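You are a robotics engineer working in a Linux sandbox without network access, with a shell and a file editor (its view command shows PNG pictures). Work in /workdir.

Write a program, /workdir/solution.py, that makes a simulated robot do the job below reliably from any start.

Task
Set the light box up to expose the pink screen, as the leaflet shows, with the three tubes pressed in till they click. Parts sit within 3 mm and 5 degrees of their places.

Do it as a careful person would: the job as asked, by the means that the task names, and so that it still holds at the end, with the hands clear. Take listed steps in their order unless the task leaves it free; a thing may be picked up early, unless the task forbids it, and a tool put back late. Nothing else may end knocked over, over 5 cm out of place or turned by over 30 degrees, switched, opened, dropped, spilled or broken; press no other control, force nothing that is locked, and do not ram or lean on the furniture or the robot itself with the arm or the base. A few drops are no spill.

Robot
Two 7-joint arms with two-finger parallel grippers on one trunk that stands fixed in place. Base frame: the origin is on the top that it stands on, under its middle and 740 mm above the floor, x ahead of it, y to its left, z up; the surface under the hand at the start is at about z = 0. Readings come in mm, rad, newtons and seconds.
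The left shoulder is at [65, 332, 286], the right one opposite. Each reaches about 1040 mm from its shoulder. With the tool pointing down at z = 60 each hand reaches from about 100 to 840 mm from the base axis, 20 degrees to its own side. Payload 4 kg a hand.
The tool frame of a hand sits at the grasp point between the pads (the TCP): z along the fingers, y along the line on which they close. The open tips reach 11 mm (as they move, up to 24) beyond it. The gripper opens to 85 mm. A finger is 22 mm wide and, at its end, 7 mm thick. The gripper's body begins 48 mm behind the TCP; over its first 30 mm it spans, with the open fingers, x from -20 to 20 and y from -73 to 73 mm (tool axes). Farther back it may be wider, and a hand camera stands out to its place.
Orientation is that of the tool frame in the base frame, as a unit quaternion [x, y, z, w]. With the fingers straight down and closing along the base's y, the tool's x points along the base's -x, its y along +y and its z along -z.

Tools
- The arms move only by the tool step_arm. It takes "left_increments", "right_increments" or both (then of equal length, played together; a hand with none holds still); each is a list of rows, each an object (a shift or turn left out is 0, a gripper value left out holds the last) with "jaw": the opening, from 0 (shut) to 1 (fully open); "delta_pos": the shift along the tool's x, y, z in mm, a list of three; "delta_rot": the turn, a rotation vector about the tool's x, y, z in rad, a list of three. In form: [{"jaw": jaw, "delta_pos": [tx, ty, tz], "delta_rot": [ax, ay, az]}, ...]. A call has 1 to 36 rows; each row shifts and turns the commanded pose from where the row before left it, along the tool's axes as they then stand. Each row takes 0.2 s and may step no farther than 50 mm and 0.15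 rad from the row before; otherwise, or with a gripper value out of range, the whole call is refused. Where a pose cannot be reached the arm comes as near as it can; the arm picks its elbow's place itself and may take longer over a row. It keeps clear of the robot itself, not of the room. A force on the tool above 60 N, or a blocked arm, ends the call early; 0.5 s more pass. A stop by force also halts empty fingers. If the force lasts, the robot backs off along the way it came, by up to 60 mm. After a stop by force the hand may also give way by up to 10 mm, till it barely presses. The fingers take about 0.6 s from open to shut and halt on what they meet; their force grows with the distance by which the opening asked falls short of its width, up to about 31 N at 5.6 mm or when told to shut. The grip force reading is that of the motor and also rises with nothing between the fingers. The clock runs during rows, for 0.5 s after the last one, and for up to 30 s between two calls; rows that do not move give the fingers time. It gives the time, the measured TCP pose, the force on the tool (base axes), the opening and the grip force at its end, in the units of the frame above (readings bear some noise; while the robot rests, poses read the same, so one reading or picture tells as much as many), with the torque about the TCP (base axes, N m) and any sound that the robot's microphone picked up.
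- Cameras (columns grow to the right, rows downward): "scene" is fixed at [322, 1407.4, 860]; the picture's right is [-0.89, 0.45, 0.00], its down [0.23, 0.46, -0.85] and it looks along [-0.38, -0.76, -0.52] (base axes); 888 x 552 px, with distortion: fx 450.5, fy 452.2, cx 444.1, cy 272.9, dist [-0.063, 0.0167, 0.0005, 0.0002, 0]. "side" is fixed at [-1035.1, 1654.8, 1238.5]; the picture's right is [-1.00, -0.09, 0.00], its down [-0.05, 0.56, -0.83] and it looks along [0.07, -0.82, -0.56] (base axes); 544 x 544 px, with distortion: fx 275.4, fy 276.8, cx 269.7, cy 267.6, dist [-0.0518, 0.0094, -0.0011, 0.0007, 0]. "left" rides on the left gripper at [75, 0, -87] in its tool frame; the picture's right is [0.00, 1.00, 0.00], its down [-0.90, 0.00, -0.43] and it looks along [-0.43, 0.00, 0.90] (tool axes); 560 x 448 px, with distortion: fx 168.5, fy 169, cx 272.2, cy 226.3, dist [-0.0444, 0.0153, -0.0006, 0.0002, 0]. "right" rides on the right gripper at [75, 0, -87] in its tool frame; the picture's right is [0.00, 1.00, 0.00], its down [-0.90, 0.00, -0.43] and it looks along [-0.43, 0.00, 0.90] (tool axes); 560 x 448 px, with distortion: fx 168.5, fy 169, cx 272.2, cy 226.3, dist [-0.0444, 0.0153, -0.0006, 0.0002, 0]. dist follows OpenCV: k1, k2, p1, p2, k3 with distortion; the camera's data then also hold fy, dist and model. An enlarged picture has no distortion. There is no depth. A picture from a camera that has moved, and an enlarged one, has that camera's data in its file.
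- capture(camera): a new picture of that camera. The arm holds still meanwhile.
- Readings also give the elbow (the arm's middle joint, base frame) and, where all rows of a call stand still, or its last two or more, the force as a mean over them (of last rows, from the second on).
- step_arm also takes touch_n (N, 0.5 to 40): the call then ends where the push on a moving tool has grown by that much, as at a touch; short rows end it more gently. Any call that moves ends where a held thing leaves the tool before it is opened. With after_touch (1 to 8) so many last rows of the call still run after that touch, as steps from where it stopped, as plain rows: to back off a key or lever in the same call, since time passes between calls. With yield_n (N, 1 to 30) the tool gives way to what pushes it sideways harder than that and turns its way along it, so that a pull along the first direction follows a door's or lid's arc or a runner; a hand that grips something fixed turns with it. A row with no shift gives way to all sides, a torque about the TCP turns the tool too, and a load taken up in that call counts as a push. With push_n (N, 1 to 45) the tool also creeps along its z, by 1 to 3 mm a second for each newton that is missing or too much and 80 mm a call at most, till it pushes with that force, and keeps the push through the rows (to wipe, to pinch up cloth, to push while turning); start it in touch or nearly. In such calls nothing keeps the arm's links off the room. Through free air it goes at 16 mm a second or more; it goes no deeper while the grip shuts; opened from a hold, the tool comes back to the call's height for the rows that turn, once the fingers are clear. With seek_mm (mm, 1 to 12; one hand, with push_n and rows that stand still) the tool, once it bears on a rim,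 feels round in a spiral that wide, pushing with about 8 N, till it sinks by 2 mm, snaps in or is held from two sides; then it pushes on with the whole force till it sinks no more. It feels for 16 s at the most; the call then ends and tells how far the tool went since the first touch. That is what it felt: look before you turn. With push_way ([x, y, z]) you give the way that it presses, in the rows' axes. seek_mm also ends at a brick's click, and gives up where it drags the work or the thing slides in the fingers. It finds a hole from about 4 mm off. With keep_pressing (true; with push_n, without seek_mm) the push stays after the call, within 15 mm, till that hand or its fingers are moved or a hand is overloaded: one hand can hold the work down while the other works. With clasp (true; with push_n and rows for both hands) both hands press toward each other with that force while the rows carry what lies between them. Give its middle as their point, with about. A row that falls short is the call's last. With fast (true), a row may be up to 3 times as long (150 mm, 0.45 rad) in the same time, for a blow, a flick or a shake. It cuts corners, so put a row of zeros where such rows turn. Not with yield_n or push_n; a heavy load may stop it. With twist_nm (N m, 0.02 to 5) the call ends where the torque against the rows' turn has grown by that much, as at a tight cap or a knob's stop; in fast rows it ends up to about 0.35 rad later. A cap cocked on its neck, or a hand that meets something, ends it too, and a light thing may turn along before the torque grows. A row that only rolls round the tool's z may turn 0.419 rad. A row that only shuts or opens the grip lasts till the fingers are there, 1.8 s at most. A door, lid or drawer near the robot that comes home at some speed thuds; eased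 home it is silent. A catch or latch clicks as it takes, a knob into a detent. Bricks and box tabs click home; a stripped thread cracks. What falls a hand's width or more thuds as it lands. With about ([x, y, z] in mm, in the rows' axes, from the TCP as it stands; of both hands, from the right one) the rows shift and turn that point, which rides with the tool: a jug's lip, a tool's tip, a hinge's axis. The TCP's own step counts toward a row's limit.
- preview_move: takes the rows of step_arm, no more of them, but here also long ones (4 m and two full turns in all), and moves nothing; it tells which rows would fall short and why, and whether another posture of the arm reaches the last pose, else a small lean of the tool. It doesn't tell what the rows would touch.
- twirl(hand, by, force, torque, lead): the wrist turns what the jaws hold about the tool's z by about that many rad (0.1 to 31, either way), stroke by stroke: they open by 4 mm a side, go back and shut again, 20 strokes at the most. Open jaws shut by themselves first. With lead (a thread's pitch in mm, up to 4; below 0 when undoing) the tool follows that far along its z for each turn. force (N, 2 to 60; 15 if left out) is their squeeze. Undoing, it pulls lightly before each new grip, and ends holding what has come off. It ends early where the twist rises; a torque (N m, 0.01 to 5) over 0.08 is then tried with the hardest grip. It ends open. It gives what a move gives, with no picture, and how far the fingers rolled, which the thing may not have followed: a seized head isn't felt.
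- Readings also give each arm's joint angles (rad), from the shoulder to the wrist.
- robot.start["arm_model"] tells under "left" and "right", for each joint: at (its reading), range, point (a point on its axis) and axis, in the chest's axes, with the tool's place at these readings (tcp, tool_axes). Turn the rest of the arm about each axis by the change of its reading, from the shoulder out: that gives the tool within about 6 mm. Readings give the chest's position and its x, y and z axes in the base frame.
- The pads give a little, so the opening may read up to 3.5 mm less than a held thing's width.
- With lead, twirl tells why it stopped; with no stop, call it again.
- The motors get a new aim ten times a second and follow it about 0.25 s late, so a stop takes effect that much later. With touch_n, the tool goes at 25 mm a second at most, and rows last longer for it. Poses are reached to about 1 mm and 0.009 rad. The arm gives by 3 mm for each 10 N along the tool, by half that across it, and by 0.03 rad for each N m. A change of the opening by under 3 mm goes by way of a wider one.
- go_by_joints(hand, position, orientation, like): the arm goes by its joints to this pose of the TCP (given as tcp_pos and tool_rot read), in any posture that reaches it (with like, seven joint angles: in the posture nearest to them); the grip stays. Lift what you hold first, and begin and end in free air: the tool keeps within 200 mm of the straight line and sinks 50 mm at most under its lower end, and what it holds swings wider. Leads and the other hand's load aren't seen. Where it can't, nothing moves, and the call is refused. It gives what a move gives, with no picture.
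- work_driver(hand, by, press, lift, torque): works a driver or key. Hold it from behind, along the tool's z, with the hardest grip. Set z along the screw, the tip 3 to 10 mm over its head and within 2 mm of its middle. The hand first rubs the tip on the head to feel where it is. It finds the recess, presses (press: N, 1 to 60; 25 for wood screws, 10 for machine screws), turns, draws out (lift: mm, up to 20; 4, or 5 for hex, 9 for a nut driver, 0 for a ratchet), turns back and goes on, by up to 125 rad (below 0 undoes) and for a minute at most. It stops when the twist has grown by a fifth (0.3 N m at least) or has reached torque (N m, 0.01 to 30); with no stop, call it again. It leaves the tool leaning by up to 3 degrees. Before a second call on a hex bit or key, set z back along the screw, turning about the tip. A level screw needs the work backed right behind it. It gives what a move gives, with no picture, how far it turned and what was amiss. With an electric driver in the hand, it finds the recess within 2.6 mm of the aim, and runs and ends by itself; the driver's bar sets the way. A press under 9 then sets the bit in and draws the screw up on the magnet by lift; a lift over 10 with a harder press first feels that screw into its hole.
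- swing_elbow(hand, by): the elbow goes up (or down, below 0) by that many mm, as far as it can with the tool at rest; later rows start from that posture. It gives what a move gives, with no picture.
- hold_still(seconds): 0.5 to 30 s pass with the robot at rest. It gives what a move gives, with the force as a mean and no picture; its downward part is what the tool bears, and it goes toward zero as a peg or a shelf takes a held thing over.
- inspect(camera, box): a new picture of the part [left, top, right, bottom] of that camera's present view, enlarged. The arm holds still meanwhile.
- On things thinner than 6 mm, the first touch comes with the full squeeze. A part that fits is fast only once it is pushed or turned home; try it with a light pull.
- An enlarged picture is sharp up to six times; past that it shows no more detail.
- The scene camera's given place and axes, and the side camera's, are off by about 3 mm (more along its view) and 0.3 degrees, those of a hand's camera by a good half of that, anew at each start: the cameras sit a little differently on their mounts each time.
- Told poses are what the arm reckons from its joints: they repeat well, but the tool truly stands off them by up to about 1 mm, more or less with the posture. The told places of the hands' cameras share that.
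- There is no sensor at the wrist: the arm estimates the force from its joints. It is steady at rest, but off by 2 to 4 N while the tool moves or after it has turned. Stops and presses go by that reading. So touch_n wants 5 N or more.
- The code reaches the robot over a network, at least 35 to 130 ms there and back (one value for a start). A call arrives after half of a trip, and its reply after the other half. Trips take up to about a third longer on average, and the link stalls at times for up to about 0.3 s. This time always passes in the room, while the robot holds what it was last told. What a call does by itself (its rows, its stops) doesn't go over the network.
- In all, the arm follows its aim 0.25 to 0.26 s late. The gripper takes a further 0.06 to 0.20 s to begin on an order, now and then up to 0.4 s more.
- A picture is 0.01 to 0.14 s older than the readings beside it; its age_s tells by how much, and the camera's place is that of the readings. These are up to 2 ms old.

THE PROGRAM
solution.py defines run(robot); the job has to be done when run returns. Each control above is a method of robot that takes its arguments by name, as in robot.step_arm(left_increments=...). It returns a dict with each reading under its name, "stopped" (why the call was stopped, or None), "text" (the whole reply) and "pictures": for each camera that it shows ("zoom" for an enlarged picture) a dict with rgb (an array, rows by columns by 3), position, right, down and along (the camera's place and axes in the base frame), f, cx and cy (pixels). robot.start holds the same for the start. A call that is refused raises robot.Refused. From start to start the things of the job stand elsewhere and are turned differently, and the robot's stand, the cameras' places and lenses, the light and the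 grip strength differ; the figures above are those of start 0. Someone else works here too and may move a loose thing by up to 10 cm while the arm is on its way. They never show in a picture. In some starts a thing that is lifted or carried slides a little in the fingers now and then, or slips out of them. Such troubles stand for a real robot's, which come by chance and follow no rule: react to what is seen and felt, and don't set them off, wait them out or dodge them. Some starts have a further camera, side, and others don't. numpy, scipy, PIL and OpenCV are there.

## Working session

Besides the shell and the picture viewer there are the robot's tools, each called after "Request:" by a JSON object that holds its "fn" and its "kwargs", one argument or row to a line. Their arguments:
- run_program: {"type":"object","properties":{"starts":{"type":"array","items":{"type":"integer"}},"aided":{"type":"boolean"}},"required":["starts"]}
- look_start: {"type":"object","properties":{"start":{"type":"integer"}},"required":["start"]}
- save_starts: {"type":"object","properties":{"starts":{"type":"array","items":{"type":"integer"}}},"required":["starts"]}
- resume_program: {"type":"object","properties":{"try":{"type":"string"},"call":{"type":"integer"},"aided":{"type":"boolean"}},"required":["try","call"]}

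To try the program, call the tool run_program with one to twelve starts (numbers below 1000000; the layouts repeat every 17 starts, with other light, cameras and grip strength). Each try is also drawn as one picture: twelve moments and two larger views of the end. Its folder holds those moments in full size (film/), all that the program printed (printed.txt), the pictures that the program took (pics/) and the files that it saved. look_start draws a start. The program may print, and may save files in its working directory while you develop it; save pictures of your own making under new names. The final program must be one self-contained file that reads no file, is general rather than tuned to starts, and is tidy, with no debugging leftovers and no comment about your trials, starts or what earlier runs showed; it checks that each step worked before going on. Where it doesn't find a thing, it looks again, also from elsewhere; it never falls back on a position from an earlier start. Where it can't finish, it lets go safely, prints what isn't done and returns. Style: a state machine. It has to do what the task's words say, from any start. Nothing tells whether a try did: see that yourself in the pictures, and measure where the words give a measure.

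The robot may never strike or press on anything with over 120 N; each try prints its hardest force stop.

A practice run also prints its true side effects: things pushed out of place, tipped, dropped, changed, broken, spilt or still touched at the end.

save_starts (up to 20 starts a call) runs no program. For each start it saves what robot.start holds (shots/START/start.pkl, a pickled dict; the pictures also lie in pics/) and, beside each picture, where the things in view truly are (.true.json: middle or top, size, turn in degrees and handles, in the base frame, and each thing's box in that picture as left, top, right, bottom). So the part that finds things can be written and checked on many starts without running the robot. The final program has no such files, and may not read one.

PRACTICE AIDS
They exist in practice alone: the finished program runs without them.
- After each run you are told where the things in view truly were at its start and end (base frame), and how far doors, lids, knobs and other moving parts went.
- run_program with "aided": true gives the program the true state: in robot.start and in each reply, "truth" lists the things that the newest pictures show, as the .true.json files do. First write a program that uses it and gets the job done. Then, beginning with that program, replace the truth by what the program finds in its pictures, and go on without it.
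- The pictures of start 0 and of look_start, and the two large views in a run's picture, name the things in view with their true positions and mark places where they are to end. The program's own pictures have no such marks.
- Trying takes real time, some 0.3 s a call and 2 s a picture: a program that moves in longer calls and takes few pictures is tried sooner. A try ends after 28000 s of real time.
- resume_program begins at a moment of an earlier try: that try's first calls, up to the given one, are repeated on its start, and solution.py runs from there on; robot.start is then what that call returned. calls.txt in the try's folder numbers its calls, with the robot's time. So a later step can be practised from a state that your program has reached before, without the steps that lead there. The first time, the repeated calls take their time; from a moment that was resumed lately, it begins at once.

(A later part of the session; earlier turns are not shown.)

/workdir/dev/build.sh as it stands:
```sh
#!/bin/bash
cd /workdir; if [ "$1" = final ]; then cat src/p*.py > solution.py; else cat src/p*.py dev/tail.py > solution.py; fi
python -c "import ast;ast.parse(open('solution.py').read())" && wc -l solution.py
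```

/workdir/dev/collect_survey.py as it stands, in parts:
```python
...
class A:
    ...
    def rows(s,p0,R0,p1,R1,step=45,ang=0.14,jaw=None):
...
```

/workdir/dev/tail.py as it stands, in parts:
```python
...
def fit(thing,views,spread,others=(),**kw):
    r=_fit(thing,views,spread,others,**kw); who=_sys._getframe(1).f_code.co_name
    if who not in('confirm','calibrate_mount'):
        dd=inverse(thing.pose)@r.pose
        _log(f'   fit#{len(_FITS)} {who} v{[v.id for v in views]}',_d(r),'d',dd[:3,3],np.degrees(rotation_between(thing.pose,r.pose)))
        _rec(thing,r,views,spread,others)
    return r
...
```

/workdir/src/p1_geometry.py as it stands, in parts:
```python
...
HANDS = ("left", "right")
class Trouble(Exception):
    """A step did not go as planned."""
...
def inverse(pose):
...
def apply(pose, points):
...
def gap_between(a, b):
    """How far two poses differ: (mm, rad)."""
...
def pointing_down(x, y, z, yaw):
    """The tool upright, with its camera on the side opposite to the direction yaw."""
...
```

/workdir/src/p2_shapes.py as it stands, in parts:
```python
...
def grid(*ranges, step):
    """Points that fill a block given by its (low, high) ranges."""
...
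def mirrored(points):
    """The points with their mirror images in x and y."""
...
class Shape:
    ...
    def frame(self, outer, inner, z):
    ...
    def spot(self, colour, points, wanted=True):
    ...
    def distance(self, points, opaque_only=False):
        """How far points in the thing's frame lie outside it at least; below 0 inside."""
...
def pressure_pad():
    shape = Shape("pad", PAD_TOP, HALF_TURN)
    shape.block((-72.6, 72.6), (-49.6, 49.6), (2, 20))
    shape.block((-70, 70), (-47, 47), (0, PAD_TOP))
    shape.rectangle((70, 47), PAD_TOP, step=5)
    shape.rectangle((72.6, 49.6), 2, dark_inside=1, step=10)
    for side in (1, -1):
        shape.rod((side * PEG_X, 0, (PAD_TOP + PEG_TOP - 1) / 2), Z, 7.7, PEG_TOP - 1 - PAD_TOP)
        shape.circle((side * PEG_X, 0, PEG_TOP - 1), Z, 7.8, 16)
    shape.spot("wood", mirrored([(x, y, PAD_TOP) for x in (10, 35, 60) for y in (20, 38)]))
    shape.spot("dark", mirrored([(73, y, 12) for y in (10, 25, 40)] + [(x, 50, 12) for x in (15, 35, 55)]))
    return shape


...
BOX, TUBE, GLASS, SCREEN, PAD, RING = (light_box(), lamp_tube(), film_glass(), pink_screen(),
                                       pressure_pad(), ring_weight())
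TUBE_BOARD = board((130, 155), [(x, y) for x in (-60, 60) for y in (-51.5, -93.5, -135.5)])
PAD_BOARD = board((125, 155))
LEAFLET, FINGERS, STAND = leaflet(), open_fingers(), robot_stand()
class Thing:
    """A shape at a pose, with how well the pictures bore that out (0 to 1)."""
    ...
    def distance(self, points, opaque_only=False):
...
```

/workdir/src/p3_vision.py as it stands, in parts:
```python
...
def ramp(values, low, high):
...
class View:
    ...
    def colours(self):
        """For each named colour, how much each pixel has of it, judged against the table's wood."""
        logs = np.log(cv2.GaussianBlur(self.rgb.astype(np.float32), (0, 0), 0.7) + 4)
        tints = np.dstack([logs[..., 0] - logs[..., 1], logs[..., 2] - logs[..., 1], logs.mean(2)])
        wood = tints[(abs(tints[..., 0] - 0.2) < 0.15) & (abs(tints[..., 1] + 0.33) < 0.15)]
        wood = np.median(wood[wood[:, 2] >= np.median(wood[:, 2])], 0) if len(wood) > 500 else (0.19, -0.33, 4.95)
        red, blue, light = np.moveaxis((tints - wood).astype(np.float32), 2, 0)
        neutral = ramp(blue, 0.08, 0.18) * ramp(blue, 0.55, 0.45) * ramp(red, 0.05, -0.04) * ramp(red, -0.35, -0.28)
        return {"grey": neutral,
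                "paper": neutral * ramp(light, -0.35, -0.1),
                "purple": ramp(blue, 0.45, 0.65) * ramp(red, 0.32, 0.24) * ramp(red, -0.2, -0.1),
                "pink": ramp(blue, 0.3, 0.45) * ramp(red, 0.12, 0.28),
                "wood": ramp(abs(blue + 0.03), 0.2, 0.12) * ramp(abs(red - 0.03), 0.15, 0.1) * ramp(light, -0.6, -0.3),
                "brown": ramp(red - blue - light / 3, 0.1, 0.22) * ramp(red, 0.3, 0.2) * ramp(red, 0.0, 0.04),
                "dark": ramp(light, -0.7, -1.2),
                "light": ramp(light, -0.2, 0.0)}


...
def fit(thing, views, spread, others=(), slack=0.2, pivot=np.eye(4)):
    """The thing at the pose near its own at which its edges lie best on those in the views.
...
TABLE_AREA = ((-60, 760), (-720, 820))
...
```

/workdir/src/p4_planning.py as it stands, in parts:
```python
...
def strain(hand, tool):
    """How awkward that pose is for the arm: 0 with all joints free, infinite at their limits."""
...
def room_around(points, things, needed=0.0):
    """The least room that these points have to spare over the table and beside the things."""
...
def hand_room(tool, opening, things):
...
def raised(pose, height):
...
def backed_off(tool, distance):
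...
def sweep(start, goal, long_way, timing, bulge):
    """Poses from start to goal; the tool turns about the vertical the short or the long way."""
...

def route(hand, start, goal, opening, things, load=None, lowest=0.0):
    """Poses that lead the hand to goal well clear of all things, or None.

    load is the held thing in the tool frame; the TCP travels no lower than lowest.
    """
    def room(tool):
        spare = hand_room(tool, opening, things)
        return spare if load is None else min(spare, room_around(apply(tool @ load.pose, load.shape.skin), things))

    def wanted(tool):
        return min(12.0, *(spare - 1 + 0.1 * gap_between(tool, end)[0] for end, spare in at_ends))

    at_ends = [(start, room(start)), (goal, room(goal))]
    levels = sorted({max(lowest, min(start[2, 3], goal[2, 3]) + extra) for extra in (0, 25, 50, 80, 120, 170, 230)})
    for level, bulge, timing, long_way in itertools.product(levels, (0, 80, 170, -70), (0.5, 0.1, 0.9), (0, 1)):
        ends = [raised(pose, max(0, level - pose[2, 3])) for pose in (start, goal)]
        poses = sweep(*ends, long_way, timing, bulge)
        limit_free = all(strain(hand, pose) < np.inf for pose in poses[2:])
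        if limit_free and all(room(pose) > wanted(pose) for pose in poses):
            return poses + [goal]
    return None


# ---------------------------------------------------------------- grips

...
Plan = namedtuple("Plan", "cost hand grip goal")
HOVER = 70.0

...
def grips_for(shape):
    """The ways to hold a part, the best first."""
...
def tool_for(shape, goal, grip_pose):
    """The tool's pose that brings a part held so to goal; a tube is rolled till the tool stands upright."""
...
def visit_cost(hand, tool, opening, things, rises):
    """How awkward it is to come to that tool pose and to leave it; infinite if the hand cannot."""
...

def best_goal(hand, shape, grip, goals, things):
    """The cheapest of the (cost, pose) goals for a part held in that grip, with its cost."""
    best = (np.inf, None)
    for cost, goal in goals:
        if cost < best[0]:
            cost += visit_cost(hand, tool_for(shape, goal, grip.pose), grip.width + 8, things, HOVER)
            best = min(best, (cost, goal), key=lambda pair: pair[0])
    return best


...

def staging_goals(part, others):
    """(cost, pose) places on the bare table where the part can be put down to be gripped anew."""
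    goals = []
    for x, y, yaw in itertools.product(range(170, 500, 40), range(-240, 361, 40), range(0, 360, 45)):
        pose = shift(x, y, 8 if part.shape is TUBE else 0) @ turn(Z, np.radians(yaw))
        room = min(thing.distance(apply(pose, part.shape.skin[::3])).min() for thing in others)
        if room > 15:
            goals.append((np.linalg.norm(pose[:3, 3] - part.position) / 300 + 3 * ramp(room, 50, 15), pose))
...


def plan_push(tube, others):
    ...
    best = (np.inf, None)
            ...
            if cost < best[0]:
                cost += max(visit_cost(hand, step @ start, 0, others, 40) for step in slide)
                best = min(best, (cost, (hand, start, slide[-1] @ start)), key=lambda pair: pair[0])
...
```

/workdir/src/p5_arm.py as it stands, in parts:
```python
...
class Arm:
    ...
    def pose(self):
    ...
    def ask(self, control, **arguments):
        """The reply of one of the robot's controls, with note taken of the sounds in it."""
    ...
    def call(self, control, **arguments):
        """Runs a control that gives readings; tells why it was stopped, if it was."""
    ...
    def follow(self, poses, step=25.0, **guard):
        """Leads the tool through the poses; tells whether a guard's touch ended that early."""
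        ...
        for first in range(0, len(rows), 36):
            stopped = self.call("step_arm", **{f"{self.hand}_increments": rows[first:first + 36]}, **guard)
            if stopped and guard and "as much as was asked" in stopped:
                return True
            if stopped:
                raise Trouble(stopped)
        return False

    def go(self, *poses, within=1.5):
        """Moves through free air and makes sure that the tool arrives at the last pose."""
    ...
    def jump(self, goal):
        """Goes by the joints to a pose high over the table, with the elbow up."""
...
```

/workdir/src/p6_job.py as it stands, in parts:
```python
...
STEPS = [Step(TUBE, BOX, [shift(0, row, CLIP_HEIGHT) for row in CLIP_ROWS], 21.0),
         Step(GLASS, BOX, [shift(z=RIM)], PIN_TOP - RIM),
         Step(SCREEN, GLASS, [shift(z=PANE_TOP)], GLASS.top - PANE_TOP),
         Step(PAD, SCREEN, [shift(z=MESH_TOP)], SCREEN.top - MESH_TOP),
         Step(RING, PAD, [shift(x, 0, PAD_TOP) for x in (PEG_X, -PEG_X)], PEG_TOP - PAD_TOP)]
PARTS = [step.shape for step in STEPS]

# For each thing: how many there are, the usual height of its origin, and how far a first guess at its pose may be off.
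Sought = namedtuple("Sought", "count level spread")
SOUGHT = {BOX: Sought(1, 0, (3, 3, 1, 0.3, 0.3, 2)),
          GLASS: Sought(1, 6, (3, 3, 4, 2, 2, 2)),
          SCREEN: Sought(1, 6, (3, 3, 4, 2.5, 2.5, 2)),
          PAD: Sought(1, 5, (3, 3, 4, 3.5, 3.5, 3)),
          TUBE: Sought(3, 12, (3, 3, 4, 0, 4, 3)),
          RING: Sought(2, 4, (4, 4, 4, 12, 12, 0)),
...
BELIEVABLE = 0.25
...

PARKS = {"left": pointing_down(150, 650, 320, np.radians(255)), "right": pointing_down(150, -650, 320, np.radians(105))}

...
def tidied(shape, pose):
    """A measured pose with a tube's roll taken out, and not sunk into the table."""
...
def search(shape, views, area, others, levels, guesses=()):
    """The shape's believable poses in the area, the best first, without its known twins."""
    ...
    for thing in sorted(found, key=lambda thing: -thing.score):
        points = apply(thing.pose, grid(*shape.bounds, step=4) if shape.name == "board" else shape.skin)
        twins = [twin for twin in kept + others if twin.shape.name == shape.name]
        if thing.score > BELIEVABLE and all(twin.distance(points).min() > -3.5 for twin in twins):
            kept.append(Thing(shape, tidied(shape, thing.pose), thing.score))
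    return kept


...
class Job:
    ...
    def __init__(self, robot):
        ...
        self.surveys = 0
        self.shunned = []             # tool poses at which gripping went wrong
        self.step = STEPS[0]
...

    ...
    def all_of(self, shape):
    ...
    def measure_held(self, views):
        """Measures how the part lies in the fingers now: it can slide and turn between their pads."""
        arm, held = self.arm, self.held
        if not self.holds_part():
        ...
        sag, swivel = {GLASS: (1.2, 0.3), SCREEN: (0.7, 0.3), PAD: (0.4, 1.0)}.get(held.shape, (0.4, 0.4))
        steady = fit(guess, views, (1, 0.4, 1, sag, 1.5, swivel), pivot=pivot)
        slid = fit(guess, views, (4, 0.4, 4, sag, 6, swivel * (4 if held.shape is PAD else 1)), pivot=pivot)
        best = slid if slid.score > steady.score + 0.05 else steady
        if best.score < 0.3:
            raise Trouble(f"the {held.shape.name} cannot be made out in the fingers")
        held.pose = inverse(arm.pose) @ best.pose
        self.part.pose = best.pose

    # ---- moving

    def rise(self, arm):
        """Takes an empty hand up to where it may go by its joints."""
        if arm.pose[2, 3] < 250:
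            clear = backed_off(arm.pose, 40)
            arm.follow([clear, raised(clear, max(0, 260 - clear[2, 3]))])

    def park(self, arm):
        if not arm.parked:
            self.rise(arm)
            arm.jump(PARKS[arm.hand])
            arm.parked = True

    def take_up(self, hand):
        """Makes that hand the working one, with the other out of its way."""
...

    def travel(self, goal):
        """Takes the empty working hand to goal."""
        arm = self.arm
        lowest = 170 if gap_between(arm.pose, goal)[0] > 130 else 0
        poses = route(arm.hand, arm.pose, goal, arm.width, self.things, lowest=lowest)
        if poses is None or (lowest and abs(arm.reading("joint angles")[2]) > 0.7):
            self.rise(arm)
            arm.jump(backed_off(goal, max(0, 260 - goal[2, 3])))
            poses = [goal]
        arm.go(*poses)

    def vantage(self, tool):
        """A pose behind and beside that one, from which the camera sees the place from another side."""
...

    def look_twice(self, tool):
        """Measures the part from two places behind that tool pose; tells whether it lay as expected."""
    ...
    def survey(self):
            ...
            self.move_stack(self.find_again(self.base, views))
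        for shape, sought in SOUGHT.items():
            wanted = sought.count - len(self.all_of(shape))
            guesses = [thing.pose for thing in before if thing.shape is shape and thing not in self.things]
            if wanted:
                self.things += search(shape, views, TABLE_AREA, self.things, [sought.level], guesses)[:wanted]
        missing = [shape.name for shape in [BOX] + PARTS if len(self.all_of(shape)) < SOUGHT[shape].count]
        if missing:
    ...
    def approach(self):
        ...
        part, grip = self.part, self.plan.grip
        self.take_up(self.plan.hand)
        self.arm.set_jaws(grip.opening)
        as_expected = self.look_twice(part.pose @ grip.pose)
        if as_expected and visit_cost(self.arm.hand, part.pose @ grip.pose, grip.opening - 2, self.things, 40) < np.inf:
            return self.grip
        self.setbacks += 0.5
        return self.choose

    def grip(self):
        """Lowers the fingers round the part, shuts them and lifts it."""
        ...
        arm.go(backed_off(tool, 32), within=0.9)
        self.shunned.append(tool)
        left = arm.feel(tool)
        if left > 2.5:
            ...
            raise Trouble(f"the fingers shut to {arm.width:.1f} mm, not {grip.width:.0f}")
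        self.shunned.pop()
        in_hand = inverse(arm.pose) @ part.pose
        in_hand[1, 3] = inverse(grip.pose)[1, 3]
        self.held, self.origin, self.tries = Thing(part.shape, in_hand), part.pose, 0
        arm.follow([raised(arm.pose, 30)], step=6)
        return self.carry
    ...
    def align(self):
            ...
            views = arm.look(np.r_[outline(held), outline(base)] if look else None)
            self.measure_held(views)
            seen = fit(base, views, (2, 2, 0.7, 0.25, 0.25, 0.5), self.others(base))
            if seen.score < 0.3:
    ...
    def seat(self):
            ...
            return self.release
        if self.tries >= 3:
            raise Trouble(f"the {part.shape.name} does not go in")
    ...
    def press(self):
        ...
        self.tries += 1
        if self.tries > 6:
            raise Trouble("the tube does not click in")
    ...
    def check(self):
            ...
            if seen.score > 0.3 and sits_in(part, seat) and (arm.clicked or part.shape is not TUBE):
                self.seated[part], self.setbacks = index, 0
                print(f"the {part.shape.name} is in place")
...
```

```bash
cd /workdir && python - <<'E'
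p='src/p2_shapes.py'; s=open(p).read()
s=s.replace('''shape.spot("dark", mirrored([(73, y, 12)''','''shape.spot("dim", mirrored([(73, y, 12)''')
open(p,'w').write(s)
p='src/p3_vision.py'; s=open(p).read()
s=s.replace('''                "dark": ramp''','''                "dim": 0.2 + 0.8 * ramp(light, -0.2, -0.8),
                "dark": ramp''')
open(p,'w').write(s)

p='src/p4_planning.py'; s=open(p).read()
a=s.index("def route("); b=s.index("# ---------------------------------------------------------------- grips")
s=s[:a]+'''def route(hand, start, goal, opening, things, load=None):
    """Poses that lead the hand to goal, low but well clear of all things, or None.

    load is the held thing in the tool frame. Near the ends, less room is asked where they have less.
    """
    def room(tool):
        spare = hand_room(tool, opening, things)
        return spare if load is None else min(spare, room_around(apply(tool @ load.pose, load.shape.skin), things))

    def clear(tool):
        eased = [spare - 2 + 0.1 * np.linalg.norm(tool[:2, 3] - end[:2, 3]) for end, spare in at_ends]
        return room(tool) > min(12.0, *eased)

    at_ends = [(start, room(start)), (goal, room(goal))]
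    for extra in (0, 25, 50, 80, 120, 170):
        ends = [raised(pose, max(0, min(start[2, 3], goal[2, 3]) + extra - pose[2, 3])) for pose in (start, goal)]
        for bulge, timing, long_way in itertools.product((0, 80, 170, -70), (0.5, 0.1, 0.9), (0, 1)):
            poses = sweep(*ends, long_way, timing, bulge)
            if all(strain(hand, pose) < np.inf for pose in poses[2:]) and all(map(clear, poses)):
                return poses + [goal]
    return None


'''+s[b:]
a=s.index("def best_goal("); b=s.index("def staging_goals(")
s=s[:a]+'''def best_goal(hand, part, grip, goals, things, budget):
    """The cheapest (cost, pose) within the budget of the goals to which the part can be carried in that grip."""
    best = (budget, None)
    lifted, load = raised(part.pose @ grip.pose, LIFT), Thing(part.shape, inverse(grip.pose))
    for cost, goal in goals:
        tool = tool_for(part.shape, goal, grip.pose)
        cost += visit_cost(hand, tool, grip.width + 8, things, HOVER) if cost < best[0] else 0
        if cost < best[0] and route(hand, lifted, raised(tool, HOVER), grip.width, things, load):
            best = (cost, goal)
    return best


def plan_move(part, goals, others, ready=None, shunned=()):
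    """The best hand, grip and goal for moving the part to one of the (cost, pose) goals, or None.

    The ready hand is preferred. Grips near a shunned (hand, tool pose), where something went wrong, cost more.
    """
    best = Plan(np.inf, None, None, None)
    for grip in grips_for(part.shape):
        if grip.cost >= best.cost:
            break
        tool = part.pose @ grip.pose
        alike = [hand for hand, pose in shunned if np.all(np.less(gap_between(tool, pose), (20, 0.5)))]
        for hand, side in zip(HANDS, (1, -1)):
            cost = grip.cost + 1.5 * alike.count(hand) + 0.4 * (hand != ready) + max(0, -side * tool[1, 3] / 300)
            cost += visit_cost(hand, tool, grip.opening, [part, *others], LIFT) if cost < best.cost else 0
            if cost < best.cost - 0.05:
                extra, goal = best_goal(hand, part, grip, goals, others, best.cost - cost)
                best = best if goal is None else Plan(cost + extra, hand, grip, goal)
    return best if best.hand else None


'''+s[b:]
s=s.replace("HOVER = 70.0","HOVER, LIFT = 70.0, 30.0").replace("0, others, 40) for step","0, others, LIFT) for step")
open(p,'w').write(s)

p='src/p5_arm.py'; s=open(p).read()
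s=s.replace('''            stopped = self.call("step_arm", **{f"{self.hand}_increments": rows[first:first + 36]}, **guard)
''','''            increments = {f"{self.hand}_increments": rows[first:first + 36]}
            if len(poses) > 2 and "fall short" in self.ask("preview_move", **increments)["text"]:
                raise Trouble(f"the {self.hand} arm cannot follow that way")
            stopped = self.call("step_arm", **increments, **guard)
''')
s=s.replace('''        if stopped:
            raise Trouble(stopped)

    def set_jaws''','''        if stopped or gap_between(self.pose, goal)[0] > 8:
            raise Trouble(stopped or f"the {self.hand} hand was held up on its way")

    def set_jaws''')
open(p,'w').write(s)

p='src/p6_job.py'; s=open(p).read()
s=s.replace('''PARKS = {"left": pointing_down(150, 650, 320, np.radians(255)), "right": pointing_down(150, -650, 320, np.radians(105))}''',
'''HIGH = 250.0                          # from this height on, a hand may go by its joints
PARKS = {"left": pointing_down(80, 545, 340, np.pi), "right": pointing_down(80, -545, 340, np.pi)}''')
s=s.replace('''        points = apply(thing.pose, grid(*shape.bounds, step=4) if shape.name == "board" else shape.skin)
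        twins = [twin for twin in kept + others if twin.shape.name == shape.name]
        if thing.score > BELIEVABLE and all(twin.distance(points).min() > -3.5 for twin in twins):
            kept.append(Thing(shape, tidied(shape, thing.pose), thing.score))
    return kept
''','''        points = apply(thing.pose, shape.skin)
        twins = [twin for twin in kept + others if twin.shape is shape]
        if thing.score > BELIEVABLE and all(twin.distance(points).min() > -3.5 for twin in twins):
            kept.append(Thing(shape, tidied(shape, thing.pose), thing.score))
    return kept


def search_boards(views, others):
    """The two boards, which look much alike: the best pair that lies apart, else the best one."""
    found = [search(shape, views, TABLE_AREA, others, [0]) for shape in BOARDS]
    choices = [[a, b] for a, b in itertools.product(*found) if gap_between(a.pose, b.pose)[0] > 200]
    choices += [boards[:1] for boards in found]
    return max(choices, key=lambda boards: sum(thing.score for thing in boards))
''')
s=s.replace('''PARTS = [step.shape for step in STEPS]
''','''PARTS = [step.shape for step in STEPS]
BOARDS = [TUBE_BOARD, PAD_BOARD]
''')
s=s.replace('''        for shape, sought in SOUGHT.items():
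            wanted = sought.count - len(self.all_of(shape))
''','''        for shape in [BOX, LEAFLET] + PARTS[1:-1] + [TUBE, RING]:
            wanted = SOUGHT[shape].count - len(self.all_of(shape))
''').replace('''[sought.level], guesses)[:wanted]
''','''[SOUGHT[shape].level], guesses)[:wanted]
        self.things += search_boards(views, self.things)
''')
a=s.index("    def rise(self"); b=s.index("    def park(")
s=s[:a]+'''    def rise(self, arm):
        """Takes an empty hand up to where it may go by its joints."""
        if arm.pose[2, 3] < HIGH - 10:
            arm.follow([self.high_over(arm.hand, arm.pose)])

    def high_over(self, hand, tool):
        """The pose from which a hand comes down to that one: straight behind it, or else straight over it."""
        height = max(0, HIGH - tool[2, 3])
        poses = [backed_off(tool, height / max(-tool[2, 2], 0.5)), raised(tool, height)]
        return max(poses, key=lambda pose: (strain(hand, pose) < np.inf) + (hand_room(pose, 85, self.things) > 0))

'''+s[b:]
a=s.index("    def travel(self"); b=s.index("    def vantage(")
s=s[:a]+'''    def travel(self, goal):
        """Takes the empty working hand to goal: a short way directly, a long one from above."""
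        arm = self.arm
        near = np.all(np.less(gap_between(arm.pose, goal), (150, 0.8)))
        poses = route(arm.hand, arm.pose, goal, arm.width, self.things) if near else None
        if poses is None:
            self.rise(arm)
            arm.jump(self.high_over(arm.hand, goal))
        arm.go(*poses or [goal])

'''+s[b:]
s=s.replace('''        """Measures how the part lies in the fingers now: it can slide and turn between their pads."""
''','''        """Measures how the part lies in the fingers, between whose pads it can slide and turn; tells if it could."""
''')
s=s.replace('''        steady = fit(guess, views, (1, 0.4, 1, sag, 1.5, swivel), pivot=pivot)
        slid = fit(guess, views, (4, 0.4, 4, sag, 6, swivel * (4 if held.shape is PAD else 1)), pivot=pivot)
''','''        steady, slid = (fit(guess, views, spread, self.stack, pivot=pivot) for spread in (
            (1, 0.4, 1, sag, 1.5, swivel), (4, 0.4, 4, sag, 6, swivel * (4 if held.shape is PAD else 1))))
''')
s=s.replace('''        if best.score < 0.3:
            raise Trouble(f"the {held.shape.name} cannot be made out in the fingers")
        held.pose = inverse(arm.pose) @ best.pose
        self.part.pose = best.pose
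''','''        self.part.pose = best.pose if best.score > BELIEVABLE else guess.pose
        held.pose = inverse(arm.pose) @ self.part.pose
        return best.score > BELIEVABLE
''')
s=s.replace('''            self.measure_held(views)
            seen =''','''            if not self.measure_held(views):
                raise Trouble(f"the {held.shape.name} cannot be made out in the fingers")
            seen =''')
s=s.replace('''        self.take_up(self.plan.hand)
        self.arm.set_jaws(grip.opening)
        as_expected = self.look_twice(part.pose @ grip.pose)
        if as_expected and visit_cost(self.arm.hand, part.pose @ grip.pose, grip.opening - 2, self.things, 40) < np.inf:
            return self.grip
        self.setbacks += 0.5
''','''        self.take_up(self.plan.hand)
        self.arm.set_jaws(grip.opening)
        self.shunned.append((self.plan.hand, part.pose @ grip.pose))
        as_expected = self.look_twice(part.pose @ grip.pose)
        if as_expected and visit_cost(self.arm.hand, part.pose @ grip.pose, grip.opening - 2, self.things, LIFT) < np.inf:
            return self.grip
        self.shunned.pop()
        self.setbacks += 0.5
''')
s=s.replace("        self.shunned.append(tool)\n","").replace('''        self.shunned.pop()
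        in_hand''','''        in_hand''')
s=s.replace("arm.follow([raised(arm.pose, 30)], step=6)","arm.follow([raised(arm.pose, LIFT)], step=6)")
s=s.replace("self.seated[part], self.setbacks = index, 0","self.seated[part], self.setbacks, self.shunned = index, 0, []")
s=s.replace("# tool poses at which gripping went wrong","# the (hand, tool pose) of each grip tried since then")
s=s.replace("if self.tries >= 3:","if self.tries >= 4:").replace("if self.tries > 6:","if self.tries > 7:")
open(p,'w').write(s)
p='dev/tail.py'; s=open(p).read()
s=s.replace("if who not in('confirm','calibrate_mount'):","if who not in('confirm','calibrate_mount'):\n        who=who.replace('<genexpr>','held').replace('<listcomp>','pins')")
open(p,'w').write(s)
E
dev/build.sh; cat /tmp/t5.py
```

```text
1533 solution.py
import sys; sys.path.insert(0,'/workdir/dev')
from lib import *
np.set_printoptions(suppress=True)
def gd(g):
    p=g.pose; z=p[:3,2]; return f'at{(p[:3,3]+z*24).round().astype(int).tolist()} lean{np.degrees(np.arccos(-z[2])):.0f} o{g.opening-g.width:.0f}'
for s in range(17):
    W=world(s); box=[t for t in W if t.shape is BOX][0]; line=f'{s:2d} '
    G={TUBE:[box.pose@shift(0,44,30)],GLASS:[box.pose@shift(z=52)],SCREEN:[box.pose@shift(z=57)],PAD:[box.pose@shift(z=58)],RING:[box.pose@shift(38,0,86)]}
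    for sh in G:
        for t in [t for t in W if t.shape is sh]:
            t0=time.time(); o=[x for x in W if x is not t]
            goals=[(0,p) for g in G[sh] for p in alike_poses(sh,g)]
            pl=plan_move(t,goals,o)
            if pl is None or pl.cost>1.6:
                line+=f'\n     {sh.name}{t.position[:2].round()} '+(f'{pl.hand[0]} c{pl.cost:.1f} {gd(pl.grip)}' if pl else 'NONE')+f' {time.time()-t0:.1f}s'
                if pl is None:
                    p2=plan_move(t,[(0,shift(300,y,300 if 0 else 100)@turn(Z,a)) for y in(-100,100) for a in np.arange(0,6.2,.8)],o); line+=' any: '+(f'{p2.hand[0]} c{p2.cost:.1f} {gd(p2.grip)}' if p2 else 'NONE')
            else: line+=f'{pl.hand[0]}{pl.cost:.1f} '
            if sh is not TUBE and sh is not RING: t.pose=G[sh][0]
    print(line,flush=True)
```

```bash
cd /workdir && timeout 550 python /tmp/t5.py 2>&1 | tail -62
```

```text
 0 r0.6 r1.1 
     tube[220. 373.] r c3.0 at[1, 0, -3] lean12 o16 0.1sl0.4 r0.4 l1.0 l0.9 l0.6 
 1 r1.3 r0.9 
     tube[158. 399.] r c3.8 at[-1, 1, -3] lean17 o16 0.1sl0.9 r0.4 l0.9 
     ring[ 197. -317.] l c2.3 at[-3, -1, 7] lean15 o16 0.1sr0.8 
 2 r0.9 l0.5 l1.0 l0.4 r0.4 l0.8 
     ring[ 248. -359.] r c2.2 at[1, 3, 7] lean15 o16 0.5s
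     ring[ 205. -446.] r c4.6 at[-2, 4, 10] lean30 o16 0.4s
 3 r1.4 r0.6 
     tube[146. 375.] l c9.6 at[-15, 0, 4] lean38 o16 1.3sl0.4 r0.4 l0.9 l0.8 l0.8 
 4 
     tube[244. 371.] r c2.2 at[-1, 0, -3] lean12 o16 0.2s
     tube[170. 372.] r c5.8 at[0, 0, 0] lean17 o16 0.4s
     tube[234. 111.] r c4.2 at[0, -1, -3] lean12 o16 1.1sl0.4 r0.4 l0.8 
     ring[  74. -249.] l c4.7 at[-2, 4, 10] lean30 o16 0.4sl1.3 
 5 
     tube[190. 264.] r c1.8 at[-1, 0, -3] lean12 o16 0.1sr1.5 r0.7 l0.4 r0.4 l1.3 l0.7 r1.4 
 6 r1.0 
     tube[142. 534.] l c2.1 at[1, 0, -3] lean12 o16 0.2s
     tube[484. 217.] l c7.2 at[-12, 0, 0] lean17 o7 1.8sl0.4 r0.4 l0.5 l1.2 r1.5 
 7 r0.7 r1.2 
     tube[412.  96.] NONE 4.7s any: l c8.5 at[52, 0, 0] lean12 o16l0.4 r0.4 l1.5 l0.9 r1.5 
 8 
     tube[220. 126.] r c4.3 at[0, -1, -3] lean12 o16 0.8s
     tube[166. 257.] r c1.8 at[1, 0, -3] lean12 o16 0.6s
     tube[262. 290.] r c1.6 at[-12, 0, -5] lean0 o16 0.7sl0.4 r0.4 l0.6 l1.3 r0.4 
 9 
     tube[247. 415.] r c3.0 at[-1, 0, -3] lean12 o16 0.2sr1.1 
     tube[141. 484.] l c2.9 at[0, 0, -1] lean24 o16 0.3sl0.4 r0.4 r0.4 l0.7 l1.1 
10 
     tube[375. 308.] NONE 2.3s any: NONEl1.6 
     tube[181. 463.] l c3.2 at[1, -1, -3] lean17 o16 0.6sl0.4 r0.4 r0.4 r0.6 l1.0 
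11 
     tube[158. 315.] r c5.8 at[-24, 0, -1] lean24 o16 0.5sr0.7 r1.2 l0.4 r0.4 l0.5 
     ring[ 140. -420.] r c4.6 at[-1, 4, 10] lean30 o16 0.4sl1.4 
12 r1.6 r1.6 r0.6 l0.4 r0.4 l0.7 l1.3 r0.4 
13 r1.0 
     tube[321. 101.] NONE 4.8s any: r c11.7 at[64, 0, 0] lean12 o16l1.5 l0.4 r0.4 l1.1 r0.9 
     ring[ 156. -308.] l c2.3 at[-3, 1, 7] lean15 o16 0.2s
14 r1.2 
     tube[175. 415.] r c2.6 at[-1, 0, -3] lean12 o16 0.3s
     tube[321. 343.] r c2.1 at[-1, 0, -3] lean12 o16 0.8sl0.4 r0.4 l0.7 l1.2 r1.5 
15 
     tube[170. 526.] l c2.1 at[11, 0, -3] lean12 o16 0.1sl1.0 
     tube[153. 330.] l c10.1 at[15, 0, 4] lean38 o16 1.2sl0.4 r0.4 r0.4 l1.0 r0.7 
16 
     tube[220. 336.] r c1.9 at[0, 0, -5] lean0 o16 0.2sr1.1 
     tube[174. 344.] r c6.9 at[12, 0, 0] lean17 o7 0.9sl0.4 r0.4 r0.4 
     ring[ 204. -270.] l c2.2 at[1, -3, 7] lean15 o16 0.1sr1.3 
```

Request:
{"fn": "run_program", "kwargs": {
  "starts": [1,2,6,7,10,13]
}}

```text
start 1: the program ran to its end; ended at 577 s after 375 calls; force stops 0; side effects: none; picture: runs/019_start1/film.png
truly, at the start (base frame, mm): framed film glass middle [437.0, 342.0, 17.0], turned 97.0 degrees; coated screen middle [429.0, -204.0, 21.0], turned -87.0 degrees; pressure pad middle [142.0, -185.0, 40.0], turned -147.0 degrees; ring weight middle [193.0, -316.0, 20.0], turned -14.0 degrees; ring weight middle [313.0, -343.0, 21.0], turned -37.0 degrees; lamp tube middle [217.0, 265.0, 17.0], turned -24.0 degrees; lamp tube middle [148.0, 137.0, 8.0], turned 114.0 degrees; lamp tube middle [157.0, 400.0, 13.0], turned 1.0 degrees; light box middle [361.0, 65.0, 33.0], turned -90.0 degrees; light box leaflet middle [652.0, 47.0, 133.0], turned -90.0 degrees; yellow towel middle [618.0, -311.0, 26.0],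 its own corners [[628.0, -323.0, 3.0], [631.0, -421.0, 28.0], [616.0, -394.0, 52.0], [680.0, -198.0, 10.0]], 21% lying open; pad board middle [354.0, -208.0, 5.0], turned -87.0 degrees; tube board middle [354.0, 368.0, 12.0], turned -88.0 degrees
truly, at the end (base frame, mm): framed film glass middle [362.0, 65.0, 60.0], turned -90.0 degrees; coated screen middle [361.0, 65.0, 69.0], turned 90.0 degrees; pressure pad middle [361.0, 66.0, 92.0], turned -90.0 degrees; ring weight middle [361.0, 27.0, 100.0], turned 69.0 degrees; ring weight middle [362.0, 104.0, 100.0], turned 82.0 degrees; lamp tube middle [405.0, 65.0, 30.0], turned 90.0 degrees; lamp tube middle [317.0, 65.0, 30.0], turned 90.0 degrees; white tray middle [98.0, -630.0, 18.0], turned -90.0 degrees; folded blue t-shirt middle [130.0, 795.0, 31.0], turned -89.0 degrees; folded blue t-shirt middle [140.0, 799.0, 10.0], turned -91.0 degrees; folded green shorts middle [367.0, -620.0, 24.0], turned -89.0 degrees; folded green shorts middle [359.0, -623.0, 8.0], turned -91.0 degrees; blue t-shirt middle [380.0, 682.0, 36.0], its own corners (two of the hem, then the upper outer ends) [[301.0, 683.0, 2.0], [373.0, 693.0, 2.0], [427.0, 590.0, 1.0], [325.0, 765.0, 1.0]], the middle of its top edge [463.0, 669.0, 5.0], 19% lying open
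the tube is in place
the tube is in place
the tube is in place
the film glass is in place
the screen is in place
the pad is in place
the ring is in place
the ring is in place
the light box is set up

start 2: the program ran to its end; ended at 1099 s after 656 calls; force stops 0; side effects: none; picture: runs/019_start2/film.png
truly, at the start (base frame, mm): framed film glass middle [433.0, 153.0, 17.0], turned -91.0 degrees; coated screen middle [437.0, -420.0, 21.0], turned -90.0 degrees; pressure pad middle [154.0, -166.0, 34.0], turned 71.0 degrees; ring weight middle [248.0, -359.0, 23.0], turned 96.0 degrees; ring weight middle [199.0, -446.0, 21.0], turned -25.0 degrees; lamp tube middle [135.0, 157.0, 8.0], turned 142.0 degrees; lamp tube middle [179.0, -13.0, 8.0], turned -36.0 degrees; lamp tube middle [317.0, 155.0, 23.0], turned -91.0 degrees; light box leaflet middle [652.0, -129.0, 133.0], turned -90.0 degrees; pad board middle [362.0, -420.0, 5.0], turned -90.0 degrees; yellow towel middle [618.0, -511.0, 26.0], its own corners [[628.0, -523.0, 3.0], [631.0, -621.0, 28.0], [616.0, -594.0, 52.0], [680.0, -398.0, 10.0]], 21% lying open; light box middle [361.0, -135.0, 33.0], turned -90.0 degrees; tube board middle [368.0, 154.0, 12.0], turned -91.0 degrees; folded green shorts middle [367.0, -820.0, 24.0], turned -89.0 degrees; folded green shorts middle [359.0, -823.0, 8.0], turned -91.0 degrees; green shorts middle [622.0, -791.0, 33.0], its own corners (two of the hem, then the upper outer ends) [[571.0, -778.0, 1.0], [581.0, -898.0, 1.0], [691.0, -920.0, 4.0], [713.0, -773.0, 4.0]], the middle of its top edge [641.0, -869.0, 2.0], 17% lying open
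truly, at the end (base frame, mm): framed film glass middle [361.0, -135.0, 60.0], turned -90.0 degrees; coated screen middle [379.0, -227.0, 80.0], turned 55.0 degrees; pressure pad middle [154.0, -166.0, 34.0], turned 71.0 degrees; ring weight middle [248.0, -359.0, 23.0], turned 96.0 degrees; ring weight middle [199.0, -446.0, 21.0], turned -25.0 degrees; lamp tube middle [317.0, -135.0, 30.0], turned -90.0 degrees; lamp tube middle [361.0, -135.0, 30.0], turned -90.0 degrees; lamp tube middle [405.0, -135.0, 30.0], turned -90.0 degrees; folded blue t-shirt middle [130.0, 595.0, 31.0], turned -89.0 degrees; folded blue t-shirt middle [140.0, 599.0, 10.0], turned -91.0 degrees; blue t-shirt middle [380.0, 482.0, 36.0], its own corners (two of the hem, then the upper outer ends) [[301.0, 483.0, 2.0], [373.0, 493.0, 2.0], [428.0, 390.0, 1.0], [325.0, 565.0, 1.0]], the middle of its top edge [463.0, 469.0, 5.0], 19% lying open; white tray middle [98.0, -830.0, 18.0], turned -90.0 degrees
the tube is in place
the tube is in place
release: stopped in row 1 (right hand): the held thing left the tool; the commanded pose is now the measured one
check: the tube does not sit right
the tube is in place
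the film glass is in place
carry: stopped in row 30 (right hand): the held thing left the tool; the commanded pose is now the measured one
survey: the film glass is not in sight
survey: the film glass is not in sight
survey: the film glass is not in sight
survey: the film glass is not in sight
survey: the film glass is not in sight
survey: the film glass is not in sight
survey: the film glass is not in sight
survey: the film glass is not in sight
survey: the film glass is not in sight
not done: screen, pad, ring, ring

start 6: the program ran to its end; ended at 673 s after 475 calls; force stops 0; side effects: none; picture: runs/019_start6/film.png
truly, at the start (base frame, mm): framed film glass middle [432.0, 519.0, 17.0], turned 3.0 degrees; coated screen middle [387.0, -95.0, 21.0], turned 142.0 degrees; pressure pad middle [146.0, -75.0, 40.0], turned 117.0 degrees; ring weight middle [214.0, -235.0, 23.0], turned -142.0 degrees; ring weight middle [284.0, -254.0, 21.0], turned -117.0 degrees; lamp tube middle [189.0, 192.0, 8.0], turned 85.0 degrees; lamp tube middle [142.0, 535.0, 14.0], turned -44.0 degrees; lamp tube middle [485.0, 216.0, 8.0], turned -80.0 degrees; light box leaflet middle [635.0, 184.0, 133.0], turned -91.0 degrees; light box middle [361.0, 165.0, 33.0], turned -90.0 degrees; tube board middle [323.0, 488.0, 12.0], turned -96.0 degrees; pad board middle [343.0, -125.0, 5.0], turned -93.0 degrees; yellow towel middle [618.0, -211.0, 26.0], its own corners [[628.0, -223.0, 3.0], [631.0, -322.0, 28.0], [616.0, -295.0, 52.0], [680.0, -98.0, 10.0]], 21% lying open; blue t-shirt middle [380.0, 782.0, 36.0], its own corners (two of the hem, then the upper outer ends) [[301.0, 782.0, 2.0], [373.0, 793.0, 2.0], [428.0, 690.0, 1.0], [326.0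, 865.0, 1.0]], the middle of its top edge [463.0, 769.0, 5.0], 19% lying open
truly, at the end (base frame, mm): framed film glass middle [360.0, 166.0, 60.0], turned -90.0 degrees; coated screen middle [361.0, 167.0, 69.0], turned -90.0 degrees; pressure pad middle [361.0, 169.0, 92.0], turned -90.0 degrees; ring weight middle [361.0, 207.0, 100.0], turned 112.0 degrees; ring weight middle [361.0, 131.0, 100.0], turned 158.0 degrees; lamp tube middle [405.0, 165.0, 30.0], turned 90.0 degrees; white tray middle [98.0, -530.0, 18.0], turned -90.0 degrees; tube board middle [323.0, 488.0, 12.0], turned -96.0 degrees; folded green shorts middle [367.0, -520.0, 24.0], turned -89.0 degrees; folded green shorts middle [359.0, -523.0, 8.0], turned -91.0 degrees
the tube is in place
the tube is in place
the tube is in place
the film glass is in place
grip: stopped in row 5 (left hand): the held thing left the tool; the commanded pose is now the measured one
the screen is in place
the pad is in place
the ring is in place
seat: the ring stopped short of its seat
the ring is in place
the light box is set up

start 7: the program ran to its end; ended at 567 s after 402 calls; force stops 0; side effects: none; picture: runs/019_start7/film.png
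truly, at the start (base frame, mm): framed film glass middle [496.0, 316.0, 17.0], turned 14.0 degrees; coated screen middle [413.0, -388.0, 21.0], turned -106.0 degrees; pressure pad middle [220.0, -305.0, 43.0], turned 9.0 degrees; ring weight middle [233.0, -154.0, 14.0], turned 28.0 degrees; ring weight middle [237.0, -454.0, 23.0], turned -140.0 degrees; lamp tube middle [176.0, 97.0, 8.0], turned -100.0 degrees; lamp tube middle [175.0, 238.0, 14.0], turned -147.0 degrees; lamp tube middle [412.0, 96.0, 8.0], turned 0.0 degrees; tube board middle [362.0, 255.0, 12.0], turned -90.0 degrees; light box middle [361.0, -35.0, 33.0], turned -90.0 degrees; light box leaflet middle [648.0, -30.0, 133.0], turned -90.0 degrees; yellow towel middle [618.0, -411.0, 26.0], its own corners [[628.0, -423.0, 3.0], [631.0, -521.0, 28.0], [616.0, -494.0, 52.0], [680.0, -298.0, 10.0]], 21% lying open; pad board middle [341.0, -367.0, 5.0], turned -106.0 degrees
truly, at the end (base frame, mm): framed film glass middle [362.0, -34.0, 60.0], turned -90.0 degrees; coated screen middle [362.0, -34.0, 69.0], turned 90.0 degrees; pressure pad middle [362.0, -33.0, 92.0], turned 90.0 degrees; ring weight middle [362.0, 5.0, 100.0], turned 112.0 degrees; ring weight middle [362.0, -71.0, 100.0], turned -49.0 degrees; lamp tube middle [361.0, -35.0, 30.0], turned -90.0 degrees; lamp tube middle [317.0, -35.0, 30.0], turned 90.0 degrees; folded blue t-shirt middle [130.0, 695.0, 31.0], turned -89.0 degrees; folded blue t-shirt middle [140.0, 699.0, 10.0], turned -91.0 degrees; white tray middle [98.0, -730.0, 18.0], turned -90.0 degrees; blue t-shirt middle [380.0, 582.0, 36.0], its own corners (two of the hem, then the upper outer ends) [[301.0, 583.0, 2.0], [373.0, 593.0, 2.0], [427.0,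 490.0, 1.0], [325.0, 665.0, 1.0]], the middle of its top edge [463.0, 569.0, 5.0], 19% lying open
the tube is in place
the tube is in place
the tube is in place
the film glass is in place
the screen is in place
the pad is in place
the ring is in place
the ring is in place
the light box is set up

start 10: the program ran to its end; ended at 687 s after 343 calls; force stops 0; side effects: none; picture: runs/019_start10/film.png
truly, at the start (base frame, mm): framed film glass middle [499.0, 480.0, 17.0], turned -179.0 degrees; coated screen middle [442.0, -161.0, 21.0], turned -95.0 degrees; pressure pad middle [238.0, -86.0, 43.0], turned 19.0 degrees; ring weight middle [182.0, 72.0, 14.0], turned -72.0 degrees; ring weight middle [48.0, -188.0, 14.0], turned 57.0 degrees; lamp tube middle [376.0, 308.0, 8.0], turned 179.0 degrees; lamp tube middle [269.0, 455.0, 23.0], turned -90.0 degrees; lamp tube middle [181.0, 463.0, 13.0], turned -58.0 degrees; blue t-shirt middle [380.0, 782.0, 36.0], its own corners (two of the hem, then the upper outer ends) [[301.0, 782.0, 2.0], [373.0, 793.0, 2.0], [428.0, 690.0, 1.0], [326.0, 865.0, 1.0]], the middle of its top edge [463.0, 769.0, 5.0], 19% lying open; light box middle [361.0, 165.0, 33.0], turned -90.0 degrees; tube board middle [362.0, 455.0, 12.0], turned -90.0 degrees; pad board middle [367.0, -154.0, 5.0], turned -95.0 degrees; light box leaflet middle [648.0, 170.0, 133.0], turned -90.0 degrees; yellow towel middle [618.0, -211.0, 26.0], its own corners [[628.0, -223.0, 3.0], [631.0, -322.0, 28.0], [616.0, -295.0, 52.0], [680.0, -98.0, 10.0]], 21% lying open
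truly, at the end (base frame, mm): framed film glass middle [499.0, 480.0, 17.0], turned -179.0 degrees; coated screen middle [442.0, -161.0, 21.0], turned -95.0 degrees; pressure pad middle [238.0, -86.0, 43.0], turned 19.0 degrees; ring weight middle [182.0, 72.0, 14.0], turned -72.0 degrees; ring weight middle [48.0, -188.0, 14.0], turned 57.0 degrees; lamp tube middle [267.0, 307.0, 8.0], turned 177.0 degrees; lamp tube middle [361.0, 165.0, 30.0], turned 90.0 degrees; lamp tube middle [405.0, 165.0, 30.0], turned 90.0 degrees; white tray middle [98.0, -530.0, 18.0], turned -90.0 degrees; folded green shorts middle [367.0, -520.0, 24.0], turned -89.0 degrees; folded green shorts middle [359.0, -523.0, 8.0], turned -91.0 degrees; tube board middle [362.0, 455.0, 12.0], turned -90.0 degrees
seat: the tube stopped short of its seat
seat: the tube stopped short of its seat
seat: the tube stopped short of its seat
the tube is in place
the tube is in place
push: no way to get at the tube
push: no way to get at the tube
not done: tube, film glass, screen, pad, ring, ring

start 13: the program ran to its end; ended at 698 s after 444 calls; force stops 0; side effects: none; picture: runs/019_start13/film.png
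truly, at the start (base frame, mm): framed film glass middle [491.0, 319.0, 16.0], turned -86.0 degrees; coated screen middle [451.0, -323.0, 21.0], turned -92.0 degrees; pressure pad middle [302.0, -248.0, 43.0], turned 98.0 degrees; ring weight middle [233.0, -453.0, 20.0], turned -174.0 degrees; ring weight middle [156.0, -308.0, 14.0], turned 76.0 degrees; lamp tube middle [161.0, 171.0, 8.0], turned -67.0 degrees; lamp tube middle [321.0, 100.0, 8.0], turned -171.0 degrees; lamp tube middle [346.0, 333.0, 17.0], turned 103.0 degrees; light box leaflet middle [648.0, -30.0, 133.0], turned -90.0 degrees; light box middle [361.0, -35.0, 33.0], turned -90.0 degrees; tube board middle [362.0, 255.0, 12.0], turned -90.0 degrees; pad board middle [376.0, -321.0, 5.0], turned -92.0 degrees; yellow towel middle [618.0, -411.0, 26.0], its own corners [[628.0, -423.0, 3.0], [631.0, -521.0, 28.0], [616.0, -494.0, 52.0], [680.0, -298.0, 10.0]], 21% lying open
truly, at the end (base frame, mm): framed film glass middle [360.0, -35.0, 60.0], turned -90.0 degrees; coated screen middle [361.0, -35.0, 69.0], turned 90.0 degrees; pressure pad middle [361.0, -35.0, 92.0], turned -90.0 degrees; ring weight middle [362.0, -73.0, 100.0], turned 173.0 degrees; ring weight middle [361.0, 4.0, 100.0], turned -8.0 degrees; lamp tube middle [361.0, -35.0, 30.0], turned -90.0 degrees; lamp tube middle [317.0, -35.0, 30.0], turned 90.0 degrees; lamp tube middle [405.0, -35.0, 30.0], turned -90.0 degrees; folded blue t-shirt middle [130.0, 695.0, 31.0], turned -89.0 degrees; folded blue t-shirt middle [140.0, 699.0, 10.0], turned -91.0 degrees; white tray middle [98.0, -730.0, 18.0], turned -90.0 degrees; blue t-shirt middle [380.0, 582.0, 36.0], its own corners (two of the hem, then the upper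 outer ends) [[301.0, 583.0, 2.0], [373.0, 593.0, 2.0], [427.0, 490.0, 1.0], [325.0, 665.0, 1.0]], the middle of its top edge [463.0, 569.0, 5.0], 19% lying open
the tube is in place
the tube is in place
the tube is in place
the film glass is in place
the screen is in place
the pad is in place
grip: stopped in row 5 (right hand): the held thing left the tool; the commanded pose is now the measured one
the ring is in place
the ring is in place
the light box is set up
```

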